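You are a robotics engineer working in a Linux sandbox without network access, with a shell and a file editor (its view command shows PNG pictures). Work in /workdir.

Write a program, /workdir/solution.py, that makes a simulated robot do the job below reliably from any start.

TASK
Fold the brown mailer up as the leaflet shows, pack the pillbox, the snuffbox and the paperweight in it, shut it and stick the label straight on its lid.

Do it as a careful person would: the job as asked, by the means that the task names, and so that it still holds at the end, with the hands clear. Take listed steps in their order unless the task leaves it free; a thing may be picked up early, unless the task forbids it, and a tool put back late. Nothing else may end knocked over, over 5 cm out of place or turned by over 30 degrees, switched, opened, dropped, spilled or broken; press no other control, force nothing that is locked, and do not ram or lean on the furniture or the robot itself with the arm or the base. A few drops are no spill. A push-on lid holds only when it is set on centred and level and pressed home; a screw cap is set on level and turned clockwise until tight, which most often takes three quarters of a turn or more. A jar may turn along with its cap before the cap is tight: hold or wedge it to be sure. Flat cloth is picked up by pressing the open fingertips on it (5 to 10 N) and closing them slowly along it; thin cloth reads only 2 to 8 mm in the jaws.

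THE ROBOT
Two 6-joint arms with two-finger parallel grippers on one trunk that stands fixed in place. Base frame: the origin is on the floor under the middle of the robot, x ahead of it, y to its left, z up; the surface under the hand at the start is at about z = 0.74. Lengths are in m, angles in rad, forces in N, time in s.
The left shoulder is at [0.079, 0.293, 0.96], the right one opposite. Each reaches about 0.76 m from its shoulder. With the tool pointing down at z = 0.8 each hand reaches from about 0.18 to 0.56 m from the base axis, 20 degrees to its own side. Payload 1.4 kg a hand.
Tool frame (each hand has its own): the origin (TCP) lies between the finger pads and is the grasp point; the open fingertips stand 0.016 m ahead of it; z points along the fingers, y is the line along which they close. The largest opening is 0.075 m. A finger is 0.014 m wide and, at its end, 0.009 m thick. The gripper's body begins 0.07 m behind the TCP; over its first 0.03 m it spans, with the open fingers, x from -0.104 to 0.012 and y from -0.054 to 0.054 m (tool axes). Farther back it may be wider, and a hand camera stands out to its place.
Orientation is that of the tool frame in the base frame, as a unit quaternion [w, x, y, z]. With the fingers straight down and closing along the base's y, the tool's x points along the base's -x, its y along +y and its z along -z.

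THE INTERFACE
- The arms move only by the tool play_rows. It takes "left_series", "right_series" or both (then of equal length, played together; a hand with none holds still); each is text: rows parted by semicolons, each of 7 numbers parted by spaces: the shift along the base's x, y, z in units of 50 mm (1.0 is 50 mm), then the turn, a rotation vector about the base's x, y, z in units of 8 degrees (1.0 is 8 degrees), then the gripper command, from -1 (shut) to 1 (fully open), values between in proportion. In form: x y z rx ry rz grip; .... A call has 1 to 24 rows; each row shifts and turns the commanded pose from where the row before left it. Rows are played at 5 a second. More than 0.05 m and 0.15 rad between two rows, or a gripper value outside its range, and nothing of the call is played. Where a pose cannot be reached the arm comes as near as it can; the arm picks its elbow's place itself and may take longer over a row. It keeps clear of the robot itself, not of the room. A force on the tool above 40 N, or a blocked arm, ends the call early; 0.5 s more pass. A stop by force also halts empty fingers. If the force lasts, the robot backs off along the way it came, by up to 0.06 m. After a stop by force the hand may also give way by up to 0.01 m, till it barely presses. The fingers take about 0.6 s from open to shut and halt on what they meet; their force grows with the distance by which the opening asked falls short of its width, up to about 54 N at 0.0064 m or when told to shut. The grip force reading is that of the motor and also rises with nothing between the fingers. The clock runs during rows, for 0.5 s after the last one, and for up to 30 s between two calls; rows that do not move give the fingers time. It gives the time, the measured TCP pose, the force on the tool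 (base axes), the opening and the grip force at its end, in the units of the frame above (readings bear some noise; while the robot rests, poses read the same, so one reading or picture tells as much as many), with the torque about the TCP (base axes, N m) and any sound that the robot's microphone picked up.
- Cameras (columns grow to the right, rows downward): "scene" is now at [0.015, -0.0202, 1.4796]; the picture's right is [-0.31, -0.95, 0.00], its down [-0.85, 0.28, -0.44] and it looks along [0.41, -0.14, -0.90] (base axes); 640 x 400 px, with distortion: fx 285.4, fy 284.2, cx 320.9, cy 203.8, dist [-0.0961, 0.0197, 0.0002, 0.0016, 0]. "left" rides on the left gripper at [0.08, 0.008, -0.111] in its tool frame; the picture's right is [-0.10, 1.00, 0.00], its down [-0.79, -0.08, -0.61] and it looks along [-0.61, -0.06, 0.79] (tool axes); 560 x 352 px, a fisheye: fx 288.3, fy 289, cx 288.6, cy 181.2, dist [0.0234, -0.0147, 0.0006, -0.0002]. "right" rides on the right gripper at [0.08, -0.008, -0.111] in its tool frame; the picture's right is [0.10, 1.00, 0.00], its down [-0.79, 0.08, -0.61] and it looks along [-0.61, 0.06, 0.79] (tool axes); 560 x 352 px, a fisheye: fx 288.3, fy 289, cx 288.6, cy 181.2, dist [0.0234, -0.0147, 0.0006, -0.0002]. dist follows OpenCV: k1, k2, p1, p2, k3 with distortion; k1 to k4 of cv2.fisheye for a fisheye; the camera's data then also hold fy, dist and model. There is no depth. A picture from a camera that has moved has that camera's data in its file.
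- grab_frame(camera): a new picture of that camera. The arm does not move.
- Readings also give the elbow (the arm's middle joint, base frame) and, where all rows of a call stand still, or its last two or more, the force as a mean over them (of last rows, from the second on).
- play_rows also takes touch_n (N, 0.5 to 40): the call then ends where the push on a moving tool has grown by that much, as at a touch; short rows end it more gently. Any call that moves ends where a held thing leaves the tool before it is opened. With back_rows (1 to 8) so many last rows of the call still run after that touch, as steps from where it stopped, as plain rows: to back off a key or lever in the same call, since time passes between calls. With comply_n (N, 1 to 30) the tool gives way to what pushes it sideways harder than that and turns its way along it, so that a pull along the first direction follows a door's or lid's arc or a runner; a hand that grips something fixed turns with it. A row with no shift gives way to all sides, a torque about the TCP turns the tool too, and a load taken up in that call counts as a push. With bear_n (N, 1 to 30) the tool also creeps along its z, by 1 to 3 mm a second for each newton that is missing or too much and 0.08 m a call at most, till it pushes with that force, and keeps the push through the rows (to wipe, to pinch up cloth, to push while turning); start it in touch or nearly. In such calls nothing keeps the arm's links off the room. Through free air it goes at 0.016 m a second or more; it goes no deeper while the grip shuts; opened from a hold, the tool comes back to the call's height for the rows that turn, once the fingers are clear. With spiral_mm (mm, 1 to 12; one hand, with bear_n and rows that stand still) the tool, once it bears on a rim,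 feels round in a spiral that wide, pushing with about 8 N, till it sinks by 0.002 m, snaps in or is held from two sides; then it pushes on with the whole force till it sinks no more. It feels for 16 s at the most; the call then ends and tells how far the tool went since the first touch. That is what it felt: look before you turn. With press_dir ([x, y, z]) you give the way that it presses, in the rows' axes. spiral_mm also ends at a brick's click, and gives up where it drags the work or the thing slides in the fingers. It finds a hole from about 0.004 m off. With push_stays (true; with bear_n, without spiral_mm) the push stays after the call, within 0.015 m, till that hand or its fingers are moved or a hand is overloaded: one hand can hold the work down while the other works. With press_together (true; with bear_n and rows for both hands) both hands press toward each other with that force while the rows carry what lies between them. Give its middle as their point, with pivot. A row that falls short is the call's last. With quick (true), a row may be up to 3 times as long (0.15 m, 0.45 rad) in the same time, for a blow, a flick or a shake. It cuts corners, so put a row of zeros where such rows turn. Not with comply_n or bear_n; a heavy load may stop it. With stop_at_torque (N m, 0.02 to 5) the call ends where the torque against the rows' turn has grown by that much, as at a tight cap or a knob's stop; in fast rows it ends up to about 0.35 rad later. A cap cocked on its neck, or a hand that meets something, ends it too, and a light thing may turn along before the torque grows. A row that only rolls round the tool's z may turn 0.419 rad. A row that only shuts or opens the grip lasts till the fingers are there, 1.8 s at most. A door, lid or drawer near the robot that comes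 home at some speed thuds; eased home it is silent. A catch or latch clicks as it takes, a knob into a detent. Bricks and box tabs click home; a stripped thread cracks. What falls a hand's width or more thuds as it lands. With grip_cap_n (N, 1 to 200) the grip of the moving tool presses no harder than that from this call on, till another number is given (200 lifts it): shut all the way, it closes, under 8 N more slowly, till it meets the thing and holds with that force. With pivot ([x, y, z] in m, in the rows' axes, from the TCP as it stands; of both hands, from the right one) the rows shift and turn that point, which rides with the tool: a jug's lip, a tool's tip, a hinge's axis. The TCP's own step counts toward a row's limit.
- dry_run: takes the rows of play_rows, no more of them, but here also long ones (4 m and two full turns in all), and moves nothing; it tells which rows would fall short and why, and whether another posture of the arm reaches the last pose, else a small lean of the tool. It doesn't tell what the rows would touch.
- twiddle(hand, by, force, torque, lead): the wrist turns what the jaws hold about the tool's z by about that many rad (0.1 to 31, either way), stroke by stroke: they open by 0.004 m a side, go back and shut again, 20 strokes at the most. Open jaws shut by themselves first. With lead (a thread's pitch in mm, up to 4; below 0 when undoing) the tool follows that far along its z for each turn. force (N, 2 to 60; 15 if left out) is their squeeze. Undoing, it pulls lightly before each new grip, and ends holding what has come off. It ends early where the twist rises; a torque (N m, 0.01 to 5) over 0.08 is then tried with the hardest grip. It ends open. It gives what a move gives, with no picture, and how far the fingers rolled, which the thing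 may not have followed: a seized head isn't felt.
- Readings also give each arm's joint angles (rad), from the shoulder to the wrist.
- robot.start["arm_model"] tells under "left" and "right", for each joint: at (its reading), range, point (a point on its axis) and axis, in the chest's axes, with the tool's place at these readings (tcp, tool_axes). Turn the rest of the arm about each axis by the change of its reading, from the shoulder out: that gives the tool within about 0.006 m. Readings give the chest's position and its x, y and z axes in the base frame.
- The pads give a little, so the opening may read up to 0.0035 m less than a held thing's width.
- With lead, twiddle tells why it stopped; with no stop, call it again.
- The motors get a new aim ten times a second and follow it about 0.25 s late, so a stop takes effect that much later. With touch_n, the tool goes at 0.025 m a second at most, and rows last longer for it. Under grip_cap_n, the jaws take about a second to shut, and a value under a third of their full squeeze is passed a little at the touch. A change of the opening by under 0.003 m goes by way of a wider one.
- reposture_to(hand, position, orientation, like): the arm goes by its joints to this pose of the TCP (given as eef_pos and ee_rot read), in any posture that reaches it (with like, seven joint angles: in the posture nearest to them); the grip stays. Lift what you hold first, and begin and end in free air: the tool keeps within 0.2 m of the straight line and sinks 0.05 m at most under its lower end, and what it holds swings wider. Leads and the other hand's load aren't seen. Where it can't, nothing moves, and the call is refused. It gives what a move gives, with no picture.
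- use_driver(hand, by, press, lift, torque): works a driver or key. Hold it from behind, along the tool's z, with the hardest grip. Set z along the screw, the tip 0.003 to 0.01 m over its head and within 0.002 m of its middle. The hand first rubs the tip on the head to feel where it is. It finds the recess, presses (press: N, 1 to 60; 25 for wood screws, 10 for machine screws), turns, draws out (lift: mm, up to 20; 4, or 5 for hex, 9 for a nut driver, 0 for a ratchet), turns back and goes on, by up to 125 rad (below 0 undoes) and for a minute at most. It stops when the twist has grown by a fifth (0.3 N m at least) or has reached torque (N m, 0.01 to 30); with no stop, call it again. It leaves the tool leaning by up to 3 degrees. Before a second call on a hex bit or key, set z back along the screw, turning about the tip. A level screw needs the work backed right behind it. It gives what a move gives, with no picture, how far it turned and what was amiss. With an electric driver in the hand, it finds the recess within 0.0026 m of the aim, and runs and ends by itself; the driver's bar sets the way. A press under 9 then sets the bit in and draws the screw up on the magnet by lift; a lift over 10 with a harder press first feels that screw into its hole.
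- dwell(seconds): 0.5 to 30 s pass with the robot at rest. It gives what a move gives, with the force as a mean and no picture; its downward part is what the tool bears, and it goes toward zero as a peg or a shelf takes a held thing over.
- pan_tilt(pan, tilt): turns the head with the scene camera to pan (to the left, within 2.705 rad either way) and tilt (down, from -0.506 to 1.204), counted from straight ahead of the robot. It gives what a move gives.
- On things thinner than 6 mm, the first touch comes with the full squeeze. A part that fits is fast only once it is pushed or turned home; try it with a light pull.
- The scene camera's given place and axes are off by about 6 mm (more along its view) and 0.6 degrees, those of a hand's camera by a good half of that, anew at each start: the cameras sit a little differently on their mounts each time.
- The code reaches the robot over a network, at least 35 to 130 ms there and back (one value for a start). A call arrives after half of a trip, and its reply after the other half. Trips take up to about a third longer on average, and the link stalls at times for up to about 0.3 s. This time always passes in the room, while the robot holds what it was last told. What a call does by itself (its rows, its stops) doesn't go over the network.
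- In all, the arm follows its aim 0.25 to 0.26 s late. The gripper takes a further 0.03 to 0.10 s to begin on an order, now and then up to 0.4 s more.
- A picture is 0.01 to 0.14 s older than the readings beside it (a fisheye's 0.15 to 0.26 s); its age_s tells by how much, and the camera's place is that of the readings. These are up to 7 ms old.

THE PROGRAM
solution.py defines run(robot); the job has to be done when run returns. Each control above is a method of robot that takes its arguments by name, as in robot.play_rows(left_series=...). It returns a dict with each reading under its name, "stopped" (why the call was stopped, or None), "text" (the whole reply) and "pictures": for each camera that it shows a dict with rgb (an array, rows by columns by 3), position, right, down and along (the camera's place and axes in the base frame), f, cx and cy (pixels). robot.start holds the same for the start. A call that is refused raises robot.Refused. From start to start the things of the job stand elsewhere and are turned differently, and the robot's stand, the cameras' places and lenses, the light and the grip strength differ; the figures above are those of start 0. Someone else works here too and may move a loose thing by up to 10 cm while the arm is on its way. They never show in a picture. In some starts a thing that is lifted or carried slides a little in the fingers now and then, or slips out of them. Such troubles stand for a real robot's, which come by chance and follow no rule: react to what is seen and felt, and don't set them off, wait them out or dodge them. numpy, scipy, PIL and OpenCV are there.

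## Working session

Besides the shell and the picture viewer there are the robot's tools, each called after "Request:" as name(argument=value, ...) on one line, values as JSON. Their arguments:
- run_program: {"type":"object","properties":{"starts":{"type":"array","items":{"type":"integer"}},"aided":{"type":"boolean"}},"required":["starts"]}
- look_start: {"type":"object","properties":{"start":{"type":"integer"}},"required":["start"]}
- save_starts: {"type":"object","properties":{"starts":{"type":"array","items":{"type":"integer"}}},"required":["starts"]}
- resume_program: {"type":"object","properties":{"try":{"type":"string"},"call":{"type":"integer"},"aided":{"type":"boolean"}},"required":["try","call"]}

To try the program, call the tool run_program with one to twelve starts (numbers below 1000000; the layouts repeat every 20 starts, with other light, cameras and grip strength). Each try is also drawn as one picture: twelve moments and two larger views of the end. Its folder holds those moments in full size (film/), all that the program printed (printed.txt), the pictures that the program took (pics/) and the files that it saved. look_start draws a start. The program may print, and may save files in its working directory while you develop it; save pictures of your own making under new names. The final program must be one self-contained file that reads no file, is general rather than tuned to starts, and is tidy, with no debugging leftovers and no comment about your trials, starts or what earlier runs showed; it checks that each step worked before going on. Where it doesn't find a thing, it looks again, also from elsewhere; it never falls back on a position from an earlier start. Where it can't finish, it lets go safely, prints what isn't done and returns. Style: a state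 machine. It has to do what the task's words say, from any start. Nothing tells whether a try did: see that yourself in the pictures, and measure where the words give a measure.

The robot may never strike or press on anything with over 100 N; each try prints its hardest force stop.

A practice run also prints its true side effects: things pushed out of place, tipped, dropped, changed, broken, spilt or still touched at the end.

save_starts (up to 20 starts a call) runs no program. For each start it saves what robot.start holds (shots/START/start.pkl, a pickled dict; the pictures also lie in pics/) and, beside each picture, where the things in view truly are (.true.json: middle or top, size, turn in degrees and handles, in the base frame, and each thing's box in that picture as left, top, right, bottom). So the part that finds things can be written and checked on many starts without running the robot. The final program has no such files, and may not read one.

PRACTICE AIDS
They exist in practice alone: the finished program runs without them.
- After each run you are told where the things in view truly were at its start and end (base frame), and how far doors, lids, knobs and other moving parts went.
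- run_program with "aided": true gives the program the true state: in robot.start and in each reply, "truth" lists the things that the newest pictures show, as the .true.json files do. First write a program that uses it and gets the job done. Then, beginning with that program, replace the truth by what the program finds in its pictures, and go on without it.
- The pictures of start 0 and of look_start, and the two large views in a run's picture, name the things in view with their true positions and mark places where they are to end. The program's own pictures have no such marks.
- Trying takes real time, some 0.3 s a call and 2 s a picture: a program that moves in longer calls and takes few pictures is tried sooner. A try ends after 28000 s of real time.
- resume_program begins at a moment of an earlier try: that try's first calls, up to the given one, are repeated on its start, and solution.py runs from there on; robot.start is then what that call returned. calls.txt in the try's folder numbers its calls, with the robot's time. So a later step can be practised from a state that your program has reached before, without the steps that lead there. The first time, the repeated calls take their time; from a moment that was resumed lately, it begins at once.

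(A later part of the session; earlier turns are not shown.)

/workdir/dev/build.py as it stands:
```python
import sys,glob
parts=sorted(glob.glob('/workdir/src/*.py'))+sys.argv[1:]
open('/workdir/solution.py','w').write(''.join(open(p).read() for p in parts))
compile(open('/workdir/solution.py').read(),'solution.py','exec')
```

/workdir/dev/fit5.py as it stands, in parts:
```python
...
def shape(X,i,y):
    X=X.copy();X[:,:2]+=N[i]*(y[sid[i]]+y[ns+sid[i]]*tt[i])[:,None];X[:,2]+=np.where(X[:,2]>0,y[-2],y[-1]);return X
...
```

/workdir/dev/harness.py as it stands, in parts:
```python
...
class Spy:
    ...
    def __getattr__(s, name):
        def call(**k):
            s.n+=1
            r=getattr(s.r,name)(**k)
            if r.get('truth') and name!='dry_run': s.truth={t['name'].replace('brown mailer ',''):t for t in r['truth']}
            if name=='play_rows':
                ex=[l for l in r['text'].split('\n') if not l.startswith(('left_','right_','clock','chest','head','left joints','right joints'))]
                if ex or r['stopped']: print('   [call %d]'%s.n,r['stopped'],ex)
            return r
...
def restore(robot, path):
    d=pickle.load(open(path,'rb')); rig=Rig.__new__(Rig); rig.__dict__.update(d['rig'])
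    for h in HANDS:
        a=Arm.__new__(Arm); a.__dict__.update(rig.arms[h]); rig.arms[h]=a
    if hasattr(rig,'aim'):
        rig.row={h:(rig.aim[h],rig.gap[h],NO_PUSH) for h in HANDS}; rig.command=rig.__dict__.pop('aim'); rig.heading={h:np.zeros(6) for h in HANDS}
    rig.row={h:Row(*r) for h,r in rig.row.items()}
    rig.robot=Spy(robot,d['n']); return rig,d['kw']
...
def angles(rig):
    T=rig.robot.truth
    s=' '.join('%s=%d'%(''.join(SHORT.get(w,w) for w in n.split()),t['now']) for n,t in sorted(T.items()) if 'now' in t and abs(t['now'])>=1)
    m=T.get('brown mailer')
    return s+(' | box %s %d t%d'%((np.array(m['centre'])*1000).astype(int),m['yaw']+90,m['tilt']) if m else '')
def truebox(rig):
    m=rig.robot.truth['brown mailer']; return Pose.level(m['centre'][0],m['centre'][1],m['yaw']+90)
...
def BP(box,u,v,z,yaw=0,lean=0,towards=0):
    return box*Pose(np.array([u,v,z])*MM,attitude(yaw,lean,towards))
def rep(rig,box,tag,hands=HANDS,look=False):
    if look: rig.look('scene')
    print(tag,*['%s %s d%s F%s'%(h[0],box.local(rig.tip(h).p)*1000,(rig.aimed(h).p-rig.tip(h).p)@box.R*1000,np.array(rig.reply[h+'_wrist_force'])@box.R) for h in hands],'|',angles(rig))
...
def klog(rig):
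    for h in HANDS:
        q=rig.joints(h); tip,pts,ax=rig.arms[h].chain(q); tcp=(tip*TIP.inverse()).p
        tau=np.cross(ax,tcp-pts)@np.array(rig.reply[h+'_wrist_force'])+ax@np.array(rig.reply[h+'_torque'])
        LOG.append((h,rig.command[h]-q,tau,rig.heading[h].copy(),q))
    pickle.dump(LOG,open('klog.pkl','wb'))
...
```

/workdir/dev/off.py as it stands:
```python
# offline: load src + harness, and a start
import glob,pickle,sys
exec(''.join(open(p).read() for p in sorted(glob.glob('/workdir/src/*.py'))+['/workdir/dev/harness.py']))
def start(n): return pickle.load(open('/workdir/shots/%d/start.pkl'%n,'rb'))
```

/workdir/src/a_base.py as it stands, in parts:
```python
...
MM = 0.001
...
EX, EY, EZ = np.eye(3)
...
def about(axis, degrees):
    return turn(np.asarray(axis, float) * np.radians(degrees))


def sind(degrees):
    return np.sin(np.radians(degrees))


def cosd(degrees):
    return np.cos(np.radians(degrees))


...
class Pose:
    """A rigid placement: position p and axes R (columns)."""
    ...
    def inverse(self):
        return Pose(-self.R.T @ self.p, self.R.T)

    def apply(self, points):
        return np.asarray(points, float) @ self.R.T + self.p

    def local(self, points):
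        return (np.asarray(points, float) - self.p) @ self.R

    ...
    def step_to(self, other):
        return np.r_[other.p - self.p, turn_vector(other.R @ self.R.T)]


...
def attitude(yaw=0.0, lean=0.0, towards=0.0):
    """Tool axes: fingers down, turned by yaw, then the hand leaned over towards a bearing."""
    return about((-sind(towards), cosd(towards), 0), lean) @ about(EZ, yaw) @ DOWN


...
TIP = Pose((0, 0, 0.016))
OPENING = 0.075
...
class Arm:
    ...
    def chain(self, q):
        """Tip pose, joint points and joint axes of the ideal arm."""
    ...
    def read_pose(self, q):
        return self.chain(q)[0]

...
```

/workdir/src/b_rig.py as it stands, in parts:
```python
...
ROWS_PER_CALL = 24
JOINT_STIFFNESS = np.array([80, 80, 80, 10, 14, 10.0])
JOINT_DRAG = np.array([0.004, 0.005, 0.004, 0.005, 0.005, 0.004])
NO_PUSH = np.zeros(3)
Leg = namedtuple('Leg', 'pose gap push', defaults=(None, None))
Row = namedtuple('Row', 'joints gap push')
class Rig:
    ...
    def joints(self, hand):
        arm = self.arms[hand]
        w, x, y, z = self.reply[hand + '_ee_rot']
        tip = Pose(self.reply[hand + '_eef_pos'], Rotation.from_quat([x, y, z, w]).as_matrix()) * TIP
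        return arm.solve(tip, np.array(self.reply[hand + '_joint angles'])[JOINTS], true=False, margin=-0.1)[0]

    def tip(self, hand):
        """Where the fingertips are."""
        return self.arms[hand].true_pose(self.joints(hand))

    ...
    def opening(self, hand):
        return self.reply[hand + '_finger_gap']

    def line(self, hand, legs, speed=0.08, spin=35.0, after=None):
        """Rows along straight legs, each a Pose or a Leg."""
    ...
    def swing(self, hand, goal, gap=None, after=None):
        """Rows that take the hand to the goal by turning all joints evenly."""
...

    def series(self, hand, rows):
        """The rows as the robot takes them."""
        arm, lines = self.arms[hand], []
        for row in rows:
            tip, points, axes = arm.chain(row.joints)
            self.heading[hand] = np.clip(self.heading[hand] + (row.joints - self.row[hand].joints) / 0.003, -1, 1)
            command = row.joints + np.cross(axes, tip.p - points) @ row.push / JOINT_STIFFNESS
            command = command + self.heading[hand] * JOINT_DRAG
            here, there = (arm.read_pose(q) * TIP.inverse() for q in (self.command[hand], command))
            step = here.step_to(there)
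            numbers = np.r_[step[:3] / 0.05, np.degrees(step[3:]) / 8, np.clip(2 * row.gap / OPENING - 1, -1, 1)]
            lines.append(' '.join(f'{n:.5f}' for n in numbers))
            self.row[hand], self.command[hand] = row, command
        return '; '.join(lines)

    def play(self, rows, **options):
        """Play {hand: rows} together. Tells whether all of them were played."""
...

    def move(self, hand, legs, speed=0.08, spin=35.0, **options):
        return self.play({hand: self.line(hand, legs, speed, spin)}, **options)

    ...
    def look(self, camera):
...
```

Request:
resume_program(try="007_start16", call=53, aided=false)

```text
start 16: the program ran to its end; ended at 81 s after 72 calls; force stops 0; side effects: none; picture: runs/014_start16/film.png
truly, at the start (base frame, m): brown mailer middle [0.369, -0.034, 0.741], turned -101.0 degrees; pillbox middle [0.295, 0.306, 0.751], turned -124.0 degrees; brown mailer inside top [0.373, -0.035, 0.743], turned -101.0 degrees; snuffbox middle [0.502, 0.289, 0.751], turned -43.0 degrees; paperweight middle [0.364, 0.264, 0.751], turned -109.0 degrees; label middle [0.346, -0.382, 0.815], turned -68.0 degrees; label feeder middle [0.388, -0.365, 0.777], turned -68.0 degrees; brown mailer left front ear middle [0.316, 0.096, 0.741], turned to -0.0 degrees (shut 90.0, open 0.0); brown mailer left inner wall middle [0.406, 0.149, 0.741], turned to -0.0 degrees (shut 90.0, open 0.0); brown mailer left wall top middle [0.4, 0.12, 0.741], turned to -0.0 degrees (shut 90.0, open 0.0); brown mailer left outer wall middle [0.394, 0.09, 0.741], turned to -0.0 degrees (shut 90.0, open 0.0); brown mailer front wall middle [0.292, -0.018, 0.741], turned to 0.0 degrees (shut 90.0, open 0.0); brown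 mailer left back ear middle [0.469, 0.066, 0.741], turned to 0.0 degrees (shut 90.0, open 0.0); brown mailer right inner wall middle [0.333, -0.217, 0.741], turned to 0.0 degrees (shut 90.0, open 0.0); brown mailer back wall middle [0.447, -0.049, 0.741], turned to -0.0 degrees (shut 90.0, open 0.0); brown mailer right wall top middle [0.339, -0.188, 0.741], turned to -0.0 degrees (shut 90.0, open 0.0)
truly, at the end (base frame, m): brown mailer middle [0.369, -0.034, 0.741], turned -101.0 degrees; pillbox middle [0.295, 0.306, 0.751], turned -124.0 degrees; brown mailer inside top [0.373, -0.035, 0.743], turned -101.0 degrees; snuffbox middle [0.502, 0.289, 0.751], turned -43.0 degrees; paperweight middle [0.364, 0.264, 0.751], turned -109.0 degrees; label middle [0.346, -0.382, 0.815], turned -68.0 degrees; label feeder middle [0.388, -0.365, 0.777], turned -68.0 degrees; brown mailer right inner wall middle [0.333, -0.217, 0.741], turned to 0.0 degrees (shut 90.0, open 0.0); brown mailer right wall top middle [0.339, -0.188, 0.741], turned to -0.0 degrees (shut 90.0, open 0.0); brown mailer right outer wall middle [0.345, -0.157, 0.741], turned to -0.0 degrees (shut 90.0, open 0.0); brown mailer right front ear middle [0.27, -0.134, 0.741], turned to -0.0 degrees (shut 90.0, open 0.0); brown mailer right back ear middle [0.422, -0.164, 0.741], turned to 0.0 degrees (shut 90.0, open 0.0); brown mailer left inner wall middle [0.406, 0.149, 0.741], turned to -0.0 degrees (shut 90.0, open 0.0); brown mailer left front ear middle [0.316, 0.096, 0.741], turned to -0.0 degrees (shut 90.0, open 0.0); brown mailer left wall top middle [0.4, 0.12, 0.741], turned to -0.0 degrees (shut 90.0, open 0.0); brown mailer left outer wall middle [0.394, 0.09, 0.741], turned to -0.0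 degrees (shut 90.0, open 0.0)
truly, parts that move: brown mailer left front ear turns from 90 (shut) to 0 (open) degrees: -0 at the start, -0 to -0 on the way, -0 at the end; brown mailer left inner wall turns from 90 (shut) to 0 (open) degrees: -0 at the start, -0 to -0 on the way, -0 at the end; brown mailer left wall top turns from 90 (shut) to 0 (open) degrees: -0 at the start, -0 to -0 on the way, -0 at the end; brown mailer left outer wall turns from 90 (shut) to 0 (open) degrees: -0 at the start, -0 to -0 on the way, -0 at the end; brown mailer front wall turns from 90 (shut) to 0 (open) degrees: 0 at the start, 0 to 0 on the way, 0 at the end; brown mailer left back ear turns from 90 (shut) to 0 (open) degrees: 0 at the start, 0 to 0 on the way, 0 at the end; brown mailer right inner wall turns from 90 (shut) to 0 (open) degrees: 0 at the start, 0 to 0 on the way, 0 at the end; brown mailer back wall turns from 90 (shut) to 0 (open) degrees: -0 at the start, -0 to -0 on the way, -0 at the end
-0.05 (0, 0, 0) ["3 t's body 178", "3 t's body 174", "3 t's body 174", "3 t's body 170"]
-0.05 (90, 0, 0) ["3 t's body 227", "3 t's body 227", "3 t's body 220", 'every row is in reach']
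-0.05 (-60, 0, 0) ["3 t's body 224", "3 t's body 224", "3 t's body 219", "3 t's body 205"]
-0.05 (90, 15, 180) ["3 t's body 246", "3 t's body 246", "3 t's body 242", "3 t's body 211"]
-0.05 (90, 15, 0) ["3 t's body 210", "3 t's body 210", "3 t's body 210", "3 t's body 129"]
-0.05 (0, 15, 0) ["3 t's body 159", "3 t's body 170", "3 t's body 172", "3 t's body 163"]
-0.05 (0, 25, 270) ["3 t's body 259", "3 t's body 175", "3 t's body 174", "3 t's body 174"]
-0.05 (90, 25, 270) ["3 t's body 227", "3 t's body 227", "3 t's body 226", "3 t's body 210"]
-0.05 (45, 0, 0) ["3 t's body 215", "3 t's body 215", "3 t's body 211", "3 t's body 200"]
-0.2 (0, 0, 0) ["3 t's body 193", "3 t's body 174", "3 t's body 174", "3 t's body 171"]
-0.2 (90, 0, 0) ["3 t's body 227", "3 t's body 227", "3 t's body 220", "3 t's body 146"]
-0.2 (-60, 0, 0) ["3 t's body 224", "3 t's body 224", "3 t's body 219", "3 t's body 205"]
-0.2 (90, 15, 180) ["3 t's body 246", "3 t's body 246", "3 t's body 242", "3 t's body 211"]
-0.2 (90, 15, 0) ["3 t's body 210", "3 t's body 210", "3 t's body 210", "3 t's body 139"]
-0.2 (0, 15, 0) ["3 t's body 159", "3 t's body 171", "3 t's body 172", "3 t's body 164"]
-0.2 (0, 25, 270) ["3 t's body 259", "3 t's body 199", "3 t's body 213", "3 t's body 219"]
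-0.2 (90, 25, 270) ["3 t's body 227", "3 t's body 227", "3 t's body 226", "3 t's body 210"]
-0.2 (45, 0, 0) ["3 t's body 215", "3 t's body 215", "3 t's body 211", "3 t's body 200"]
```

```bash
cd /workdir
cat > dev/e1.py <<'EOF'
def run(robot):
    rig,kw=restore(robot,'/workdir/runs/007_start16/cal.pkl'); box=kw['box']
    L=lambda u,v,z: BP(box,u,v,z,0,30,70)
    rig.play({'left':rig.swing('left',L(30,55,80),0)})
    rig.move('left',[L(30,55,12),L(30,55,3),Leg(None,push=box.R@(-2,0,-20))]); rep(rig,box,'L',['left'])
    def show(tag):
        t=rig.tip('right'); p=box.local(t.apply((0,g/2,0)))*1000; klog(rig)
        print(tag,p,'gap %.1f'%(rig.opening('right')*1000),(t.R[:,2]@box.R*100).round(),np.array(rig.reply['right_wrist_force'])@box.R,angles(rig))
    g=0.06
    for lean,side,F in ((8,0,5),(8,10,5),(15,0,5),(4,0,5),(8,0,8)):
        box=truebox(rig)
        R=lambda u,v,z: box*Pose(np.array([u,v,z])*MM,about(EX,side)@attitude(90,lean,180))*Pose((0,-g/2,0))
        if not rig.play({'right':rig.swing('right',R(-110,-45,40),g)}): return
        rig.move('right',[R(-110,-45,10),Leg(R(-110,-45,0),push=(0,0,-1.5))],0.05); show('lean %d side %d down'%(lean,side))
        rig.move('right',[Leg(R(-106.7,-45,0),push=box.R@(F,0,-1))]); show(' push')
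        for th in (5,12,25):
            rig.move('right',[Leg(R(-51.5-55.2*cosd(th),-45,55.2*sind(th)),push=box.R@(F,0,0.5))]); show(' th%d'%th)
        if rig.robot.truth['front wall']['now']>15: break
        rig.move('right',[Leg(R(-115,-45,40),push=(0,0,0))]); show(' off')
    rig.look('scene')
EOF
python3 dev/build.py dev/harness.py dev/e1.py
```

```text
(no output)
```

Request:
resume_program(try="007_start16", call=53, aided=true)

```text
start 16: the program ran to its end; ended at 119 s after 38 calls; force stops 0; side effects: parcel box is still touched; picture: runs/015_start16/film.png
truly, at the start (base frame, m): brown mailer middle [0.369, -0.034, 0.741], turned -101.0 degrees; pillbox middle [0.295, 0.306, 0.751], turned -124.0 degrees; brown mailer inside top [0.373, -0.035, 0.743], turned -101.0 degrees; snuffbox middle [0.502, 0.289, 0.751], turned -43.0 degrees; paperweight middle [0.364, 0.264, 0.751], turned -109.0 degrees; label middle [0.346, -0.382, 0.815], turned -68.0 degrees; label feeder middle [0.388, -0.365, 0.777], turned -68.0 degrees; brown mailer left front ear middle [0.316, 0.096, 0.741], turned to -0.0 degrees (shut 90.0, open 0.0); brown mailer left inner wall middle [0.406, 0.149, 0.741], turned to -0.0 degrees (shut 90.0, open 0.0); brown mailer left wall top middle [0.4, 0.12, 0.741], turned to -0.0 degrees (shut 90.0, open 0.0); brown mailer left outer wall middle [0.394, 0.09, 0.741], turned to -0.0 degrees (shut 90.0, open 0.0); brown mailer front wall middle [0.292, -0.018, 0.741], turned to 0.0 degrees (shut 90.0, open 0.0); brown mailer left back ear middle [0.469, 0.066, 0.741], turned to 0.0 degrees (shut 90.0, open 0.0); brown mailer right inner wall middle [0.333, -0.217, 0.741], turned to 0.0 degrees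 (shut 90.0, open 0.0); brown mailer back wall middle [0.447, -0.049, 0.741], turned to -0.0 degrees (shut 90.0, open 0.0); brown mailer right wall top middle [0.339, -0.188, 0.741], turned to -0.0 degrees (shut 90.0, open 0.0)
truly, at the end (base frame, m): brown mailer middle [0.373, -0.036, 0.741], turned -99.0 degrees; pillbox middle [0.295, 0.306, 0.751], turned -124.0 degrees; brown mailer inside top [0.377, -0.037, 0.743], turned -99.0 degrees; snuffbox middle [0.502, 0.289, 0.751], turned -43.0 degrees; paperweight middle [0.364, 0.264, 0.751], turned -109.0 degrees; label middle [0.346, -0.382, 0.815], turned -68.0 degrees; brown mailer left outer wall middle [0.393, 0.088, 0.742], turned to 0.1 degrees (shut 90.0, open 0.0); brown mailer front wall middle [0.295, -0.024, 0.742], turned to 1.0 degrees (shut 90.0, open 0.0); brown mailer left back ear middle [0.468, 0.068, 0.742], turned to 0.1 degrees (shut 90.0, open 0.0); brown mailer back wall middle [0.451, -0.049, 0.742], turned to 0.2 degrees (shut 90.0, open 0.0); brown mailer right front ear middle [0.278, -0.14, 0.742], turned to -0.0 degrees (shut 90.0, open 0.0); brown mailer left wall top middle [0.397, 0.119, 0.742], turned to -0.0 degrees (shut 90.0, open 0.0); brown mailer left front ear middle [0.315, 0.092, 0.742], turned to 0.0 degrees (shut 90.0, open 0.0); brown mailer left inner wall middle [0.402, 0.148, 0.742], turned to -0.0 degrees (shut 90.0, open 0.0); brown mailer left lid wing middle [0.545, 0.045, 0.742], turned to -0.0 degrees (shut 90.0, open 0.0); brown mailer right outer wall middle [0.353, -0.16, 0.742], turned to 0.3 degrees (shut 90.0, open 0.0)
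truly, parts that move: brown mailer left front ear turns from 90 (shut) to 0 (open) degrees: -0 at the start, -0 to -0 on the way, 0 at the end; brown mailer left inner wall turns from 90 (shut) to 0 (open) degrees: -0 at the start, -0 to -0 on the way, -0 at the end; brown mailer left wall top turns from 90 (shut) to 0 (open) degrees: -0 at the start, -0 to -0 on the way, -0 at the end; brown mailer left outer wall turns from 90 (shut) to 0 (open) degrees: -0 at the start, -0 to 0.1 on the way, 0.1 at the end; brown mailer front wall turns from 90 (shut) to 0 (open) degrees: 0 at the start, 0 to 2.1 on the way, 1 at the end; brown mailer left back ear turns from 90 (shut) to 0 (open) degrees: 0 at the start, 0 to 0.1 on the way, 0.1 at the end; brown mailer right inner wall turns from 90 (shut) to 0 (open) degrees: 0 at the start, 0 to 0 on the way, 0 at the end; brown mailer back wall turns from 90 (shut) to 0 (open) degrees: -0 at the start, -0 to 0.2 on the way, 0.2 at the end
 -99.] [ 0.4  0.6 -0.3]  | box [370 -34 741] -11 t0
lean 8 side 10 down [-111.5  -47.3    0.1] gap 59.8 [ 13.  17. -98.] [-0.5 -0.7  5.2]  | box [370 -34 741] -11 t0
 push [-101.2  -45.6    0.7] gap 60.4 [ 16.  17. -97.] [-3.9 -2.4  1.8]  | box [370 -35 741] -11 t0
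 th5 [-89.  -38.6   9.3] gap 59.9 [ 19.  19. -96.] [-0.5 -1.5  0.1]  | box [371 -35 741] -11 t0
 th12 [-82.6 -31.2  17.4] gap 59.9 [ 21.  22. -95.] [-0.1 -0.4 -0.7]  | box [370 -35 741] -11 t0
 th25 [-77.4 -31.2  29.5] gap 59.9 [ 22.  22. -95.] [-0.1  0.4 -1.5]  | box [370 -35 741] -11 t0
 off [-115.2  -46.5   39.6] gap 59.9 [ 15.  17. -97.] [ 0.3  0.6 -0.3]  | box [370 -35 741] -11 t0
lean 15 side 0 down [-111.7  -46.4    0.7] gap 60.2 [ 26.  -0. -97.] [-1.2 -2.3  2.8]  | box [370 -35 741] -11 t0
 push [-101.   -44.     1.2] gap 60.7 [ 28.   0. -96.] [-4.8 -1.4  1.6]  | box [371 -35 741] -10 t0
 th5 [-87.6 -39.1   9.6] gap 60.0 [ 32.   2. -95.] [-0.1 -1.9  0.1]  | box [371 -35 741] -10 t0
 th12 [-86.1 -35.6  16.3] gap 60.0 [ 32.   3. -95.] [-0.9  0.2 -1.1]  | box [371 -35 741] -10 t0
 th25 [-81.4 -34.6  28.4] gap 60.0 [ 33.   3. -94.] [-0.4 -0.1 -0.3]  | box [371 -35 741] -10 t0
 off [-114.1  -45.5   39.8] gap 60.0 [ 27.  -0. -96.] [-0.1 -0.9  0.2]  | box [371 -35 741] -10 t0
lean 4 side 0 down [-111.6  -45.6   -1.3] gap 59.7 [   6.   -0. -100.] [ 0.9 -0.   8.1]  | box [371 -35 741] -10 t0
 push [-102.8  -44.8   -1.2] gap 60.2 [   7.    0. -100.] [-4.4 -2.2  1.1]  | box [371 -35 741] -10 t0
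 th5 [-102.6  -44.8    2.5] gap 60.2 [   7.    0. -100.] [-4.8 -0.1  0. ] F=2 | box [371 -35 741] -10 t0
 th12 [-85.  -35.2  16.2] gap 60.1 [ 13.   4. -99.] [ 0.   0.5 -0.9] F=1 | box [371 -35 741] -10 t0
 th25 [-78.3 -32.   24.9] gap 60.1 [ 14.   5. -99.] [0.2 0.5 0.2] F=1 | box [371 -35 741] -10 t0
 off [-116.   -44.8   38.7] gap 60.1 [   7.    0. -100.] [ 1.1  1.3 -0.3] F=1 | box [371 -35 741] -10 t0
lean 8 side 0 down [-111.4  -45.9   -0.5] gap 60.1 [ 14.  -0. -99.] [-0.4 -1.2  2.4] F=1 | box [371 -35 741] -10 t0
 push [-100.3  -44.8    0.2] gap 60.8 [ 16.   0. -99.] [-6.5 -0.   1.7] F=1 | box [372 -35 741] -10 t0
 th5 [-98.9 -44.3   3.2] gap 60.5 [ 16.  -0. -99.] [-4.8 -0.9 -0.4] F=1 | box [373 -36 741] -9 t0
 th12 [-68.9 -28.1  17.9] gap 60.0 [ 26.   6. -96.] [ 0.4  0.7 -0.2] F=1 | box [373 -36 741] -9 t0
 th25 [-63.3 -27.   30. ] gap 60.0 [ 27.   6. -96.] [-0.  -0.3 -0.5] F=1 | box [373 -36 741] -9 t0
 off [-114.6  -46.6   39.4] gap 60.0 [ 15.  -1. -99.] [ 1.3  1.4 -0.6] F=1 | box [373 -36 741] -9 t0
```

```bash
cd /workdir && cat > dev/e1.py <<'EOF'
def run(robot):
    rig,kw=restore(robot,'/workdir/runs/007_start16/cal.pkl'); box=kw['box']
    L=lambda u,v,z: BP(box,u,v,z,0,30,70)
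    rig.play({'left':rig.swing('left',L(30,55,80),0)})
    rig.move('left',[L(30,55,12),L(30,55,3),Leg(None,push=box.R@(-3,0,-22))])
    def st():
        t=rig.tip('right'); p=box.local(t.p)*1000; klog(rig)
        return '%s F%s w%.1f'%(p,np.array(rig.reply['right_wrist_force'])@box.R,rig.robot.truth['front wall']['now'])
    for att,F in (((90,20,270),5),((90,0,0),5),((90,10,0),5),((90,20,330),5),((90,10,180),5),((0,0,0),5),((0,15,180),5),((45,0,0),5),((135,0,0),5),((135,15,300),5),((90,20,270),9),((90,20,270),2.5)):
        box=truebox(rig)
        R=lambda u,v,z: BP(box,u,v,z,*att)
        try:
            if not rig.play({'right':rig.swing('right',R(-118,-45,30),0)}): continue
            rig.move('right',[R(-118,-45,8),Leg(R(-116,-45,0.5),push=(0,0,-1.5)),Leg(R(-110,-45,0.5),push=box.R@(F,0,-2))],0.05); a=st()
            p=box.local(rig.tip('right').p)*1000; r=-51.5-p[0]
            rig.move('right',[Leg(R(-51.5-r*cosd(th),-45,p[2]+r*sind(th)),push=box.R@(F,0,0.5)) for th in (6,12)]); print(att,F,a,'->',st())
            rig.move('right',[Leg(R(-118,-45,30),push=(0,0,0))])
            if rig.robot.truth['front wall']['now']>2:
                print('  rest',rig.robot.truth['front wall']['now'])
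                rig.move('right',[R(-95,-45,30),Leg(R(-95,-45,2),push=(0,0,-4)),Leg(R(-95,-45,30),push=(0,0,0))])
        except Failure as e: print(att,e)
    rig.look('scene')
EOF
python3 dev/build.py dev/harness.py dev/e1.py
```

```text
(no output)
```

Request:
resume_program(try="007_start16", call=53, aided=true)

```text
start 16: the program ran to its end; ended at 150 s after 51 calls; force stops 1, the hardest at 40 N; side effects: parcel box is still touched; picture: runs/016_start16/film.png
truly, at the start (base frame, m): brown mailer middle [0.369, -0.034, 0.741], turned -101.0 degrees; pillbox middle [0.295, 0.306, 0.751], turned -124.0 degrees; brown mailer inside top [0.373, -0.035, 0.743], turned -101.0 degrees; snuffbox middle [0.502, 0.289, 0.751], turned -43.0 degrees; paperweight middle [0.364, 0.264, 0.751], turned -109.0 degrees; label middle [0.346, -0.382, 0.815], turned -68.0 degrees; label feeder middle [0.388, -0.365, 0.777], turned -68.0 degrees; brown mailer left front ear middle [0.316, 0.096, 0.741], turned to -0.0 degrees (shut 90.0, open 0.0); brown mailer left inner wall middle [0.406, 0.149, 0.741], turned to -0.0 degrees (shut 90.0, open 0.0); brown mailer left wall top middle [0.4, 0.12, 0.741], turned to -0.0 degrees (shut 90.0, open 0.0); brown mailer left outer wall middle [0.394, 0.09, 0.741], turned to -0.0 degrees (shut 90.0, open 0.0); brown mailer front wall middle [0.292, -0.018, 0.741], turned to 0.0 degrees (shut 90.0, open 0.0); brown mailer left back ear middle [0.469, 0.066, 0.741], turned to 0.0 degrees (shut 90.0, open 0.0); brown mailer right inner wall middle [0.333, -0.217, 0.741], turned to 0.0 degrees (shut 90.0, open 0.0); brown mailer back wall middle [0.447, -0.049, 0.741], turned to -0.0 degrees (shut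 90.0, open 0.0); brown mailer right wall top middle [0.339, -0.188, 0.741], turned to -0.0 degrees (shut 90.0, open 0.0)
truly, at the end (base frame, m): brown mailer middle [0.396, -0.044, 0.741], turned -90.0 degrees; pillbox middle [0.295, 0.306, 0.751], turned -124.0 degrees; brown mailer inside top [0.4, -0.044, 0.743], turned -90.0 degrees; snuffbox middle [0.502, 0.289, 0.751], turned -43.0 degrees; paperweight middle [0.364, 0.264, 0.751], turned -109.0 degrees; label middle [0.346, -0.382, 0.815], turned -68.0 degrees; brown mailer left outer wall middle [0.397, 0.083, 0.742], turned to 0.1 degrees (shut 90.0, open 0.0); brown mailer front wall middle [0.317, -0.043, 0.742], turned to 1.0 degrees (shut 90.0, open 0.0); brown mailer left back ear middle [0.474, 0.074, 0.742], turned to 0.1 degrees (shut 90.0, open 0.0); brown mailer back wall middle [0.475, -0.044, 0.742], turned to 0.1 degrees (shut 90.0, open 0.0); brown mailer right front ear middle [0.318, -0.161, 0.742], turned to 0.0 degrees (shut 90.0, open 0.0); brown mailer left wall top middle [0.397, 0.113, 0.742], turned to -0.0 degrees (shut 90.0, open 0.0); brown mailer left front ear middle [0.319, 0.074, 0.742], turned to 0.0 degrees (shut 90.0, open 0.0); brown mailer left inner wall middle [0.397, 0.143, 0.742], turned to -0.0 degrees (shut 90.0, open 0.0); brown mailer left lid wing middle [0.553, 0.063, 0.742], turned to 0.0 degrees (shut 90.0, open 0.0); brown mailer lid middle [0.553, -0.044, 0.742], turned to 0.0 degrees (shut 90.0, open 0.0)
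truly, parts that move: brown mailer left front ear turns from 90 (shut) to 0 (open) degrees: -0 at the start, -0 to -0 on the way, 0 at the end; brown mailer left inner wall turns from 90 (shut) to 0 (open) degrees: -0 at the start, -0 to -0 on the way, -0 at the end; brown mailer left wall top turns from 90 (shut) to 0 (open) degrees: -0 at the start, -0 to -0 on the way, -0 at the end; brown mailer left outer wall turns from 90 (shut) to 0 (open) degrees: -0 at the start, -0 to 0.1 on the way, 0.1 at the end; brown mailer front wall turns from 90 (shut) to 0 (open) degrees: 0 at the start, 0 to 8 on the way, 1 at the end; brown mailer left back ear turns from 90 (shut) to 0 (open) degrees: 0 at the start, 0 to 0.1 on the way, 0.1 at the end; brown mailer right inner wall turns from 90 (shut) to 0 (open) degrees: 0 at the start, 0 to 0 on the way, 0 at the end; brown mailer back wall turns from 90 (shut) to 0 (open) degrees: -0 at the start, -0 to 2.1 on the way, 0.1 at the end
3.7 -0.8 -2.9] w7.8
(90, 0, 0) 5 [-107.9  -45.    -0.7] F[-5.6 -1.1  0. ] w0.4 -> [-106.1  -46.1    8.1] F[-2.5  0.4 -3.5] w8.0
(90, 10, 0) 5 [-109.6  -43.6   -0.5] F[-5.9 -1.5  0.7] w0.1 -> [-108.3  -44.5    8.1] F[-2.1  0.4 -3.5] w7.6
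(90, 20, 330) 5 [-109.7  -44.4    1.1] F[-3.9  0.5  1. ] w0.1 -> [-108.2  -44.9    9.3] F[-3.3 -0.2 -2.4] w7.1
(90, 10, 180) 5 [-98.7 -40.7   2. ] F[-2.6 -1.6  1.2] w-0.0 -> [-77.4 -35.5  16.3] F[-0.9  0.7 -0.7] w-0.0
(0, 0, 0) 5 [-110.4  -45.8   -1.7] F[-5.8 -0.9 -0.7] w0.0 -> [-86.1 -31.   15.2] F[0.6 0.2 0.5] w1.3
   [call 81] None ["right hand out of reach, approached as far as the arm can: row 2 (row 2: the arm would meet the robot's body; short by 0.007 m and 0.0 rad)"]
(0, 15, 180) 5 [-119.8  -46.8   21.1] F[0.8 0.3 0.8] w1.3 -> [-93.1 -31.3  40.8] F[ 0.2  0.1 -0.8] w1.3
(45, 0, 0) 5 [-110.8  -45.4   -1.6] F[-5.7 -1.9  1.9] w0.2 -> [-109.1  -45.9    6.6] F[-3.5 -0.1 -3.3] w7.6
   [call 89] None ["right hand out of reach, approached as far as the arm can: row 2 (row 2: the arm would meet the robot's body; short by 0.006 m and 0.0 rad)"]
(135, 0, 0) 5 [-118.3  -44.4   19.7] F[-0.5 -0.5  1.6] w-0.0 -> [-93.7 -35.6  38.2] F[-1.2 -0.1 -1.4] w-0.0
   [call 93] stopped in row 6 (right hand): the force on the tool passed its limit at 40 N (the readings are from after the stop); the commanded pose is now the measured one ['stops so far: 1, the hardest at 40 N', 'stopped in row 6 (right hand): the force on the tool passed its limit at 40 N (the readings are from after the stop); the commanded pose is now the measured one']
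   [call 94] None ['stops so far: 1, the hardest at 40 N']
(135, 15, 300) 5 [-117.4  -47.     0.7] F[ 0.4 -0.2 -0.9] w0.0 -> [-89.1 -32.6  21.7] F[-0.5  0.3 -1. ] w0.0
   [call 95] None ['stops so far: 1, the hardest at 40 N']
   [call 96] None ['stops so far: 1, the hardest at 40 N']
   [call 97] None ['stops so far: 1, the hardest at 40 N']
   [call 98] None ['stops so far: 1, the hardest at 40 N']
(90, 20, 270) 9 [-98.7 -55.2   0.8] F[-3.6 -1.5  1. ] w0.1 -> [-52.8 -28.2  25.5] F[ 1.  -0.1 -0.2] w1.1
   [call 99] None ['stops so far: 1, the hardest at 40 N']
   [call 100] None ['stops so far: 1, the hardest at 40 N']
   [call 101] None ['stops so far: 1, the hardest at 40 N']
   [call 102] None ['stops so far: 1, the hardest at 40 N']
(90, 20, 270) 2.5 [-110.3  -48.2    0.7] F[-1.6  0.8  2.8] w0.8 -> [-109.8  -48.6   10.3] F[-1.6 -0.5 -2.1] w4.2
   [call 103] None ['stops so far: 1, the hardest at 40 N']
```

```bash
cd /workdir
python3 - <<'EOF'
s=open('/workdir/dev/harness.py').read()
s=s.replace("'left joints','right joints'))","'left joints','right joints','stops so far'))")
open('/workdir/dev/harness.py','w').write(s)
EOF
cat > dev/e1.py <<'EOF'
def run(robot):
    rig,kw=restore(robot,'/workdir/runs/007_start16/cal.pkl'); box=kw['box']
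    L=lambda u,v,z: BP(box,u,v,z,0,35,70)
    rig.play({'left':rig.swing('left',L(30,65,80),0)})
    rig.move('left',[L(30,65,12),L(30,65,3),Leg(None,push=box.R@(-3,0,-22))])
    def st(tag):
        t=rig.tip('right'); p=box.local(t.p)*1000; klog(rig)
        print(tag,'%s F%s w%.1f'%(p,np.array(rig.reply['right_wrist_force'])@box.R,rig.robot.truth['front wall']['now']),angles(rig)[-24:])
    R=lambda u,v,z: BP(box,u,v,z,90,20,290)
    V=-45
    rig.play({'right':rig.swing('right',R(-118,V,30),0)})
    rig.move('right',[R(-118,V,8),Leg(R(-116,V,0.5),push=(0,0,-1.5)),Leg(R(-110,V,0.5),push=box.R@(5,0,-2))],0.05); st('push')
    p=box.local(rig.tip('right').p)*1000
    def arc(th,C=5,T=2.5): return Leg(R(p[0]+55*(1-cosd(th)),V,p[2]+55*sind(th)),push=box.R@(C*cosd(th)+T*sind(th),0,-C*sind(th)+T*cosd(th)))
    for ths in ((5,10),(20,),(30,),(45,),(60,)):
        rig.move('right',[arc(t) for t in ths]); st(ths)
    rig.look('scene')
    rig.move('right',[Leg(R(-95,V,70),push=(0,0,0))]); st('off')
    rig.robot.dwell(seconds=5); st('wait')
    def face(th,r=45): return R(-51.5-r*cosd(th)-7*sind(th),V,r*sind(th)-4*cosd(th))
    rig.move('right',[R(-120,V,60),R(-120,V,20),Leg(face(40),push=box.R@(2,0,2))])
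    for th in (70,90,105,120,135):
        rig.move('right',[Leg(face(t),push=box.R@(3*sind(t),0,3*cosd(t))) for t in (th-20,th-10,th)]); st(th)
        rig.move('right',[Leg(face(th-25),push=(0,0,0)),face(th-50)]); st('  back')
    rig.robot.dwell(seconds=10); st('wait')
    rig.look('scene')
EOF
python3 dev/build.py dev/harness.py dev/e1.py
```

```text
(no output)
```

Request:
resume_program(try="007_start16", call=53, aided=true)

```text
start 16: the program ran to its end; ended at 125 s after 25 calls; force stops 0; side effects: parcel box is still touched; picture: runs/017_start16/film.png
truly, at the start (base frame, m): brown mailer middle [0.369, -0.034, 0.741], turned -101.0 degrees; pillbox middle [0.295, 0.306, 0.751], turned -124.0 degrees; brown mailer inside top [0.373, -0.035, 0.743], turned -101.0 degrees; snuffbox middle [0.502, 0.289, 0.751], turned -43.0 degrees; paperweight middle [0.364, 0.264, 0.751], turned -109.0 degrees; label middle [0.346, -0.382, 0.815], turned -68.0 degrees; label feeder middle [0.388, -0.365, 0.777], turned -68.0 degrees; brown mailer left front ear middle [0.316, 0.096, 0.741], turned to -0.0 degrees (shut 90.0, open 0.0); brown mailer left inner wall middle [0.406, 0.149, 0.741], turned to -0.0 degrees (shut 90.0, open 0.0); brown mailer left wall top middle [0.4, 0.12, 0.741], turned to -0.0 degrees (shut 90.0, open 0.0); brown mailer left outer wall middle [0.394, 0.09, 0.741], turned to -0.0 degrees (shut 90.0, open 0.0); brown mailer front wall middle [0.292, -0.018, 0.741], turned to 0.0 degrees (shut 90.0, open 0.0); brown mailer left back ear middle [0.469, 0.066, 0.741], turned to 0.0 degrees (shut 90.0, open 0.0); brown mailer right inner wall middle [0.333, -0.217, 0.741], turned to 0.0 degrees (shut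 90.0, open 0.0); brown mailer back wall middle [0.447, -0.049, 0.741], turned to -0.0 degrees (shut 90.0, open 0.0); brown mailer right wall top middle [0.339, -0.188, 0.741], turned to -0.0 degrees (shut 90.0, open 0.0)
truly, at the end (base frame, m): brown mailer middle [0.371, -0.035, 0.741], turned -100.0 degrees; pillbox middle [0.295, 0.306, 0.751], turned -124.0 degrees; brown mailer inside top [0.375, -0.036, 0.743], turned -100.0 degrees; snuffbox middle [0.502, 0.289, 0.751], turned -43.0 degrees; paperweight middle [0.364, 0.264, 0.751], turned -109.0 degrees; label middle [0.346, -0.382, 0.815], turned -68.0 degrees; brown mailer left outer wall middle [0.393, 0.089, 0.742], turned to 0.2 degrees (shut 90.0, open 0.0); brown mailer left back ear middle [0.468, 0.067, 0.742], turned to 0.1 degrees (shut 90.0, open 0.0); brown mailer front wall middle [0.294, -0.021, 0.742], turned to -0.0 degrees (shut 90.0, open 0.0); brown mailer back wall middle [0.449, -0.049, 0.742], turned to 0.3 degrees (shut 90.0, open 0.0); brown mailer left wall top middle [0.398, 0.119, 0.742], turned to -0.0 degrees (shut 90.0, open 0.0); brown mailer right front ear middle [0.274, -0.137, 0.742], turned to -0.0 degrees (shut 90.0, open 0.0); brown mailer right outer wall middle [0.349, -0.159, 0.742], turned to -0.0 degrees (shut 90.0, open 0.0); brown mailer left front ear middle [0.315, 0.094, 0.741], turned to 0.0 degrees (shut 90.0, open 0.0); brown mailer left inner wall middle [0.404, 0.149, 0.742], turned to -0.0 degrees (shut 90.0, open 0.0); brown mailer left lid wing middle [0.544, 0.043, 0.742], turned to 0.0 degrees (shut 90.0, open 0.0)
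truly, parts that move: brown mailer left front ear turns from 90 (shut) to 0 (open) degrees: -0 at the start, -0 to -0 on the way, 0 at the end; brown mailer left inner wall turns from 90 (shut) to 0 (open) degrees: -0 at the start, -0 to -0 on the way, -0 at the end; brown mailer left wall top turns from 90 (shut) to 0 (open) degrees: -0 at the start, -0 to -0 on the way, -0 at the end; brown mailer left outer wall turns from 90 (shut) to 0 (open) degrees: -0 at the start, -0 to 0.2 on the way, 0.2 at the end; brown mailer front wall turns from 90 (shut) to 0 (open) degrees: 0 at the start, 0 to 7.2 on the way, -0 at the end; brown mailer left back ear turns from 90 (shut) to 0 (open) degrees: 0 at the start, 0 to 0.1 on the way, 0.1 at the end; brown mailer right inner wall turns from 90 (shut) to 0 (open) degrees: 0 at the start, 0 to 0 on the way, 0 at the end; brown mailer back wall turns from 90 (shut) to 0 (open) degrees: -0 at the start, -0 to 0.3 on the way, 0.3 at the end
push [-109.6  -46.6    0.8] F[-5.3 -1.6  3.5] w-0.0 box [369 -34 741] -11 t0
(5, 10) [-107.5  -47.6    9.3] F[-3.2 -1.1 -3.4] w7.2 box [370 -35 742] -11 t0
(20,) [-81.6 -30.6  27.7] F[ 0.  -0.2 -0.5] w-0.0 box [371 -35 741] -10 t0
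(30,) [-72.  -29.9  34.5] F[ 0.6  1.1 -1.1] w-0.0 box [371 -35 741] -10 t0
(45,) [-63.3 -33.1  43.2] F[-0.4 -0.3 -1. ] w-0.0 box [371 -35 741] -10 t0
(60,) [-56.4 -37.   49.7] F[ 0.7 -0.2  0.5] w-0.0 box [371 -35 741] -10 t0
off [-94.4 -45.1  70.5] F[ 1.8  1.2 -0.9] w-0.0 box [371 -35 741] -10 t0
wait [-94.4 -45.1  70.5] F[ 1.8  1.2 -0.9] w-0.0 box [371 -35 741] -10 t0
70 [-55.8 -34.9  47. ] F[-0.8  0.6  0.6] w-0.0 box [371 -35 741] -10 t0
  back [-96.1 -44.8  11.2] F[0.6 0.1 0. ] w-0.0 box [371 -35 741] -10 t0
90 [-39.9 -37.3  49.2] F[-0.7  0.1  0. ] w-0.0 box [371 -35 741] -10 t0
  back [-91.7 -44.3  26.2] F[ 0.5  0.2 -0.5] w-0.0 box [371 -35 741] -10 t0
105 [-29.4 -39.   45.9] F[-0.6 -1.7  0.2] w-0.0 box [371 -35 741] -10 t0
  back [-84.2 -44.9  33.1] F[0.8 0.4 0.7] w-0.0 box [371 -35 741] -10 t0
120 [-19.8 -40.8  40.6] F[-2.1 -1.1  0.3] w-0.0 box [371 -35 741] -10 t0
  back [-74.3 -45.2  40.8] F[ 0.9  0.2 -0.4] w-0.0 box [371 -35 741] -10 t0
135 [-12.6 -43.1  32.8] F[ 0.7  0.3 -0.3] w-0.0 box [371 -35 741] -10 t0
  back [-62.4 -45.6  43.5] F[-1.4 -0.7 -0.4] w-0.0 box [371 -35 741] -10 t0
wait [-62.4 -45.6  43.5] F[-1.4 -0.7 -0.4] w-0.0 box [371 -35 741] -10 t0
```

```bash
cd /workdir && cat > dev/e1.py <<'EOF'
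def run(robot):
    rig,kw=restore(robot,'/workdir/runs/007_start16/cal.pkl'); box=kw['box']
    L=lambda u,v,z: BP(box,u,v,z,0,40,80)
    rig.play({'left':rig.swing('left',L(-15,50,80),0)})
    rig.move('left',[L(-15,50,12),L(-15,50,3),Leg(None,push=box.R@(0,0,-22))])
    def st(tag):
        t=rig.tip('right'); p=box.local(t.p)*1000; klog(rig)
        print(tag,'%s F%s w%.1f'%(p,np.array(rig.reply['right_wrist_force'])@box.R,rig.robot.truth['front wall']['now']),angles(rig)[-24:])
    R=lambda u,v,z: BP(box,u,v,z,90,25,285)
    V=-50
    if not rig.play({'right':rig.swing('right',R(-118,V,30),0)}): return
    rig.move('right',[R(-118,V,8),Leg(R(-116,V,0.5),push=(0,0,-1.5)),Leg(R(-110,V,0.5),push=box.R@(5,0,-2))],0.05); st('push')
    p=box.local(rig.tip('right').p)*1000
    def both(legs):
        r=rig.line('right',legs); l=[rig.row['left']._replace(push=np.r_[-0.7*x.push[:2],-22]) for x in r]
        return rig.play({'right':r,'left':l})
    def arc(th,C=11):
        T=min(0.35*th,4); return Leg(R(p[0]+55*(1-cosd(th)),V,p[2]+55*sind(th)),push=box.R@(C*cosd(th)+T*sind(th),0,-C*sind(th)+T*cosd(th)))
    for ths in ((0,5,10),(15,),(20,),(30,),(45,),(60,)):
        both([arc(t) for t in ths]); st(ths)
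        if rig.robot.truth['front wall']['now']<2: return
    rig.look('scene')
    both([Leg(None,push=(0,0,0)),R(-95,V,70)]); st('off')
    rig.robot.dwell(seconds=5); st('wait')
    def face(th,r=45): return R(-51.5-r*cosd(th)-7*sind(th),V,r*sind(th)-4*cosd(th))
    rig.move('right',[R(-120,V,60),R(-120,V,20),Leg(face(40),push=box.R@(2,0,2))])
    for th in (70,90,105):
        both([Leg(face(t),push=box.R@(4*sind(t),0,4*cosd(t))) for t in (th-20,th-10,th)]); st(th)
        both([Leg(face(th-25),push=(0,0,0)),face(th-50)]); st('  back')
    rig.robot.dwell(seconds=10); st('wait')
    rig.look('scene')
EOF
python3 dev/build.py dev/harness.py dev/e1.py
```

```text
(no output)
```

Request:
resume_program(try="007_start16", call=53, aided=true)

```text
start 16: the program crashed; ended at 86 s after 5 calls; force stops 0; side effects: parcel box is still touched; parcel box front is still touched; picture: runs/018_start16/film.png
truly, at the start (base frame, m): brown mailer middle [0.369, -0.034, 0.741], turned -101.0 degrees; pillbox middle [0.295, 0.306, 0.751], turned -124.0 degrees; brown mailer inside top [0.373, -0.035, 0.743], turned -101.0 degrees; snuffbox middle [0.502, 0.289, 0.751], turned -43.0 degrees; paperweight middle [0.364, 0.264, 0.751], turned -109.0 degrees; label middle [0.346, -0.382, 0.815], turned -68.0 degrees; label feeder middle [0.388, -0.365, 0.777], turned -68.0 degrees; brown mailer left front ear middle [0.316, 0.096, 0.741], turned to -0.0 degrees (shut 90.0, open 0.0); brown mailer left inner wall middle [0.406, 0.149, 0.741], turned to -0.0 degrees (shut 90.0, open 0.0); brown mailer left wall top middle [0.4, 0.12, 0.741], turned to -0.0 degrees (shut 90.0, open 0.0); brown mailer left outer wall middle [0.394, 0.09, 0.741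], turned to -0.0 degrees (shut 90.0, open 0.0); brown mailer front wall middle [0.292, -0.018, 0.741], turned to 0.0 degrees (shut 90.0, open 0.0); brown mailer left back ear middle [0.469, 0.066, 0.741], turned to 0.0 degrees (shut 90.0, open 0.0); brown mailer right inner wall middle [0.333, -0.217, 0.741], turned to 0.0 degrees (shut 90.0, open 0.0); brown mailer back wall middle [0.447, -0.049, 0.741], turned to -0.0 degrees (shut 90.0, open 0.0); brown mailer right wall top middle [0.339, -0.188, 0.741], turned to -0.0 degrees (shut 90.0, open 0.0)
truly, at the end (base frame, m): brown mailer middle [0.369, -0.034, 0.741], turned -101.0 degrees; pillbox middle [0.295, 0.306, 0.751], turned -124.0 degrees; brown mailer inside top [0.373, -0.035, 0.743], turned -101.0 degrees; snuffbox middle [0.502, 0.289, 0.751], turned -43.0 degrees; paperweight middle [0.364, 0.264, 0.751], turned -109.0 degrees; label middle [0.346, -0.382, 0.815], turned -68.0 degrees; brown mailer front wall middle [0.292, -0.018, 0.741], turned to 0.0 degrees (shut 90.0, open 0.0); brown mailer left outer wall middle [0.394, 0.09, 0.741], turned to 0.0 degrees (shut 90.0, open 0.0); brown mailer right front ear middle [0.27, -0.134, 0.742], turned to 0.0 degrees (shut 90.0, open 0.0); brown mailer left front ear middle [0.316, 0.096, 0.741], turned to 0.0 degrees (shut 90.0, open 0.0); brown mailer left wall top middle [0.4, 0.12, 0.742], turned to -0.0 degrees (shut 90.0, open 0.0); brown mailer left back ear middle [0.469, 0.066, 0.741], turned to 0.0 degrees (shut 90.0, open 0.0); brown mailer back wall middle [0.447, -0.049, 0.741], turned to 0.0 degrees (shut 90.0, open 0.0); brown mailer left inner wall middle [0.406, 0.149, 0.742], turned to -0.0 degrees (shut 90.0, open 0.0); brown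 mailer right outer wall middle [0.345, -0.157, 0.741], turned to 0.0 degrees (shut 90.0, open 0.0); brown mailer right wall top middle [0.339, -0.188, 0.742], turned to -0.0 degrees (shut 90.0, open 0.0)
truly, parts that move: brown mailer left front ear turns from 90 (shut) to 0 (open) degrees: -0 at the start, -0 to -0 on the way, 0 at the end; brown mailer left inner wall turns from 90 (shut) to 0 (open) degrees: -0 at the start, -0 to -0 on the way, -0 at the end; brown mailer left wall top turns from 90 (shut) to 0 (open) degrees: -0 at the start, -0 to -0 on the way, -0 at the end; brown mailer left outer wall turns from 90 (shut) to 0 (open) degrees: -0 at the start, -0 to -0 on the way, 0 at the end; brown mailer front wall turns from 90 (shut) to 0 (open) degrees: 0 at the start, 0 to 0 on the way, 0 at the end; brown mailer left back ear turns from 90 (shut) to 0 (open) degrees: 0 at the start, 0 to 0 on the way, 0 at the end; brown mailer right inner wall turns from 90 (shut) to 0 (open) degrees: 0 at the start, 0 to 0 on the way, 0 at the end; brown mailer back wall turns from 90 (shut) to 0 (open) degrees: -0 at the start, -0 to -0 on the way, 0 at the end
push [-109.2  -51.3    1.6] F[-5.4 -1.5  3.8] w0.0 box [369 -34 741] -11 t0
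Traceback (most recent call last):
  File "solution.py", line 621, in run
    both([arc(t) for t in ths]); st(ths)
    ~~~~^^^^^^^^^^^^^^^^^^^^^^^
  File "solution.py", line 617, in both
    return rig.play({'right':r,'left':l})
           ~~~~~~~~^^^^^^^^^^^^^^^^^^^^^^
  File "solution.py", line 396, in play
    self.reply = self.robot.play_rows(**series, **options)
                 ~~~~~~~~~~~~~~~~~~~~^^^^^^^^^^^^^^^^^^^^^
  File "solution.py", line 553, in call
    r=getattr(s.r,name)(**k)
Refused: row 1 steps farther than a row can; nothing moved
```

```bash
cd /workdir && python3 - <<'EOF'
s=open('src/b_rig.py').read()
a=s.index("    def series(self"); b=s.index("    def move(self")
s=s[:a]+'''    def steps(self, hand, rows):
        """The rows as steps of the commanded tool pose, each with its gripper command."""
        arm, steps = self.arms[hand], []
        for row in rows:
            tip, points, axes = arm.chain(row.joints)
            self.heading[hand] = np.clip(self.heading[hand] + (row.joints - self.row[hand].joints) / 0.003, -1, 1)
            command = row.joints + np.cross(axes, tip.p - points) @ row.push / JOINT_STIFFNESS
            command = command + self.heading[hand] * JOINT_DRAG
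            here, there = (arm.read_pose(q) * TIP.inverse() for q in (self.command[hand], command))
            steps.append(np.r_[here.step_to(there), np.clip(2 * row.gap / OPENING - 1, -1, 1)])
            self.row[hand], self.command[hand] = row, command
        return np.array(steps)

    def play(self, rows, **options):
        """Play {hand: rows} together. Tells whether all of them were played."""
        length = max(len(r) for r in rows.values())
        steps = np.array([self.steps(hand, r + [r[-1]] * (length - len(r))) for hand, r in rows.items()])
        size = np.maximum(np.linalg.norm(steps[..., :3], axis=2) / 0.048, np.linalg.norm(steps[..., 3:6], axis=2) / 0.145)
        parts = size.max(axis=0).astype(int) + 1
        steps[..., :6] /= parts[:, None] * np.repeat([0.05, np.radians(8)], 3)
        steps = np.repeat(steps, parts, axis=1)
        for first in range(0, steps.shape[1], ROWS_PER_CALL):
            series = {hand + '_series': '; '.join(' '.join(f'{n:.5f}' for n in step) for step in part)
                      for hand, part in zip(rows, steps[:, first:first + ROWS_PER_CALL])}
            self.reply = self.robot.play_rows(**series, **options)
            if self.reply['stopped'] or 'short' in self.reply['text']:
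                for hand in rows:
                    self.command[hand] = self.joints(hand)
                    self.row[hand] = Row(self.command[hand], self.row[hand].gap, NO_PUSH)
                return False
        return True

'''+s[b:]
open('src/b_rig.py','w').write(s)
EOF
python3 dev/build.py dev/harness.py dev/e1.py
```

```text
(no output)
```

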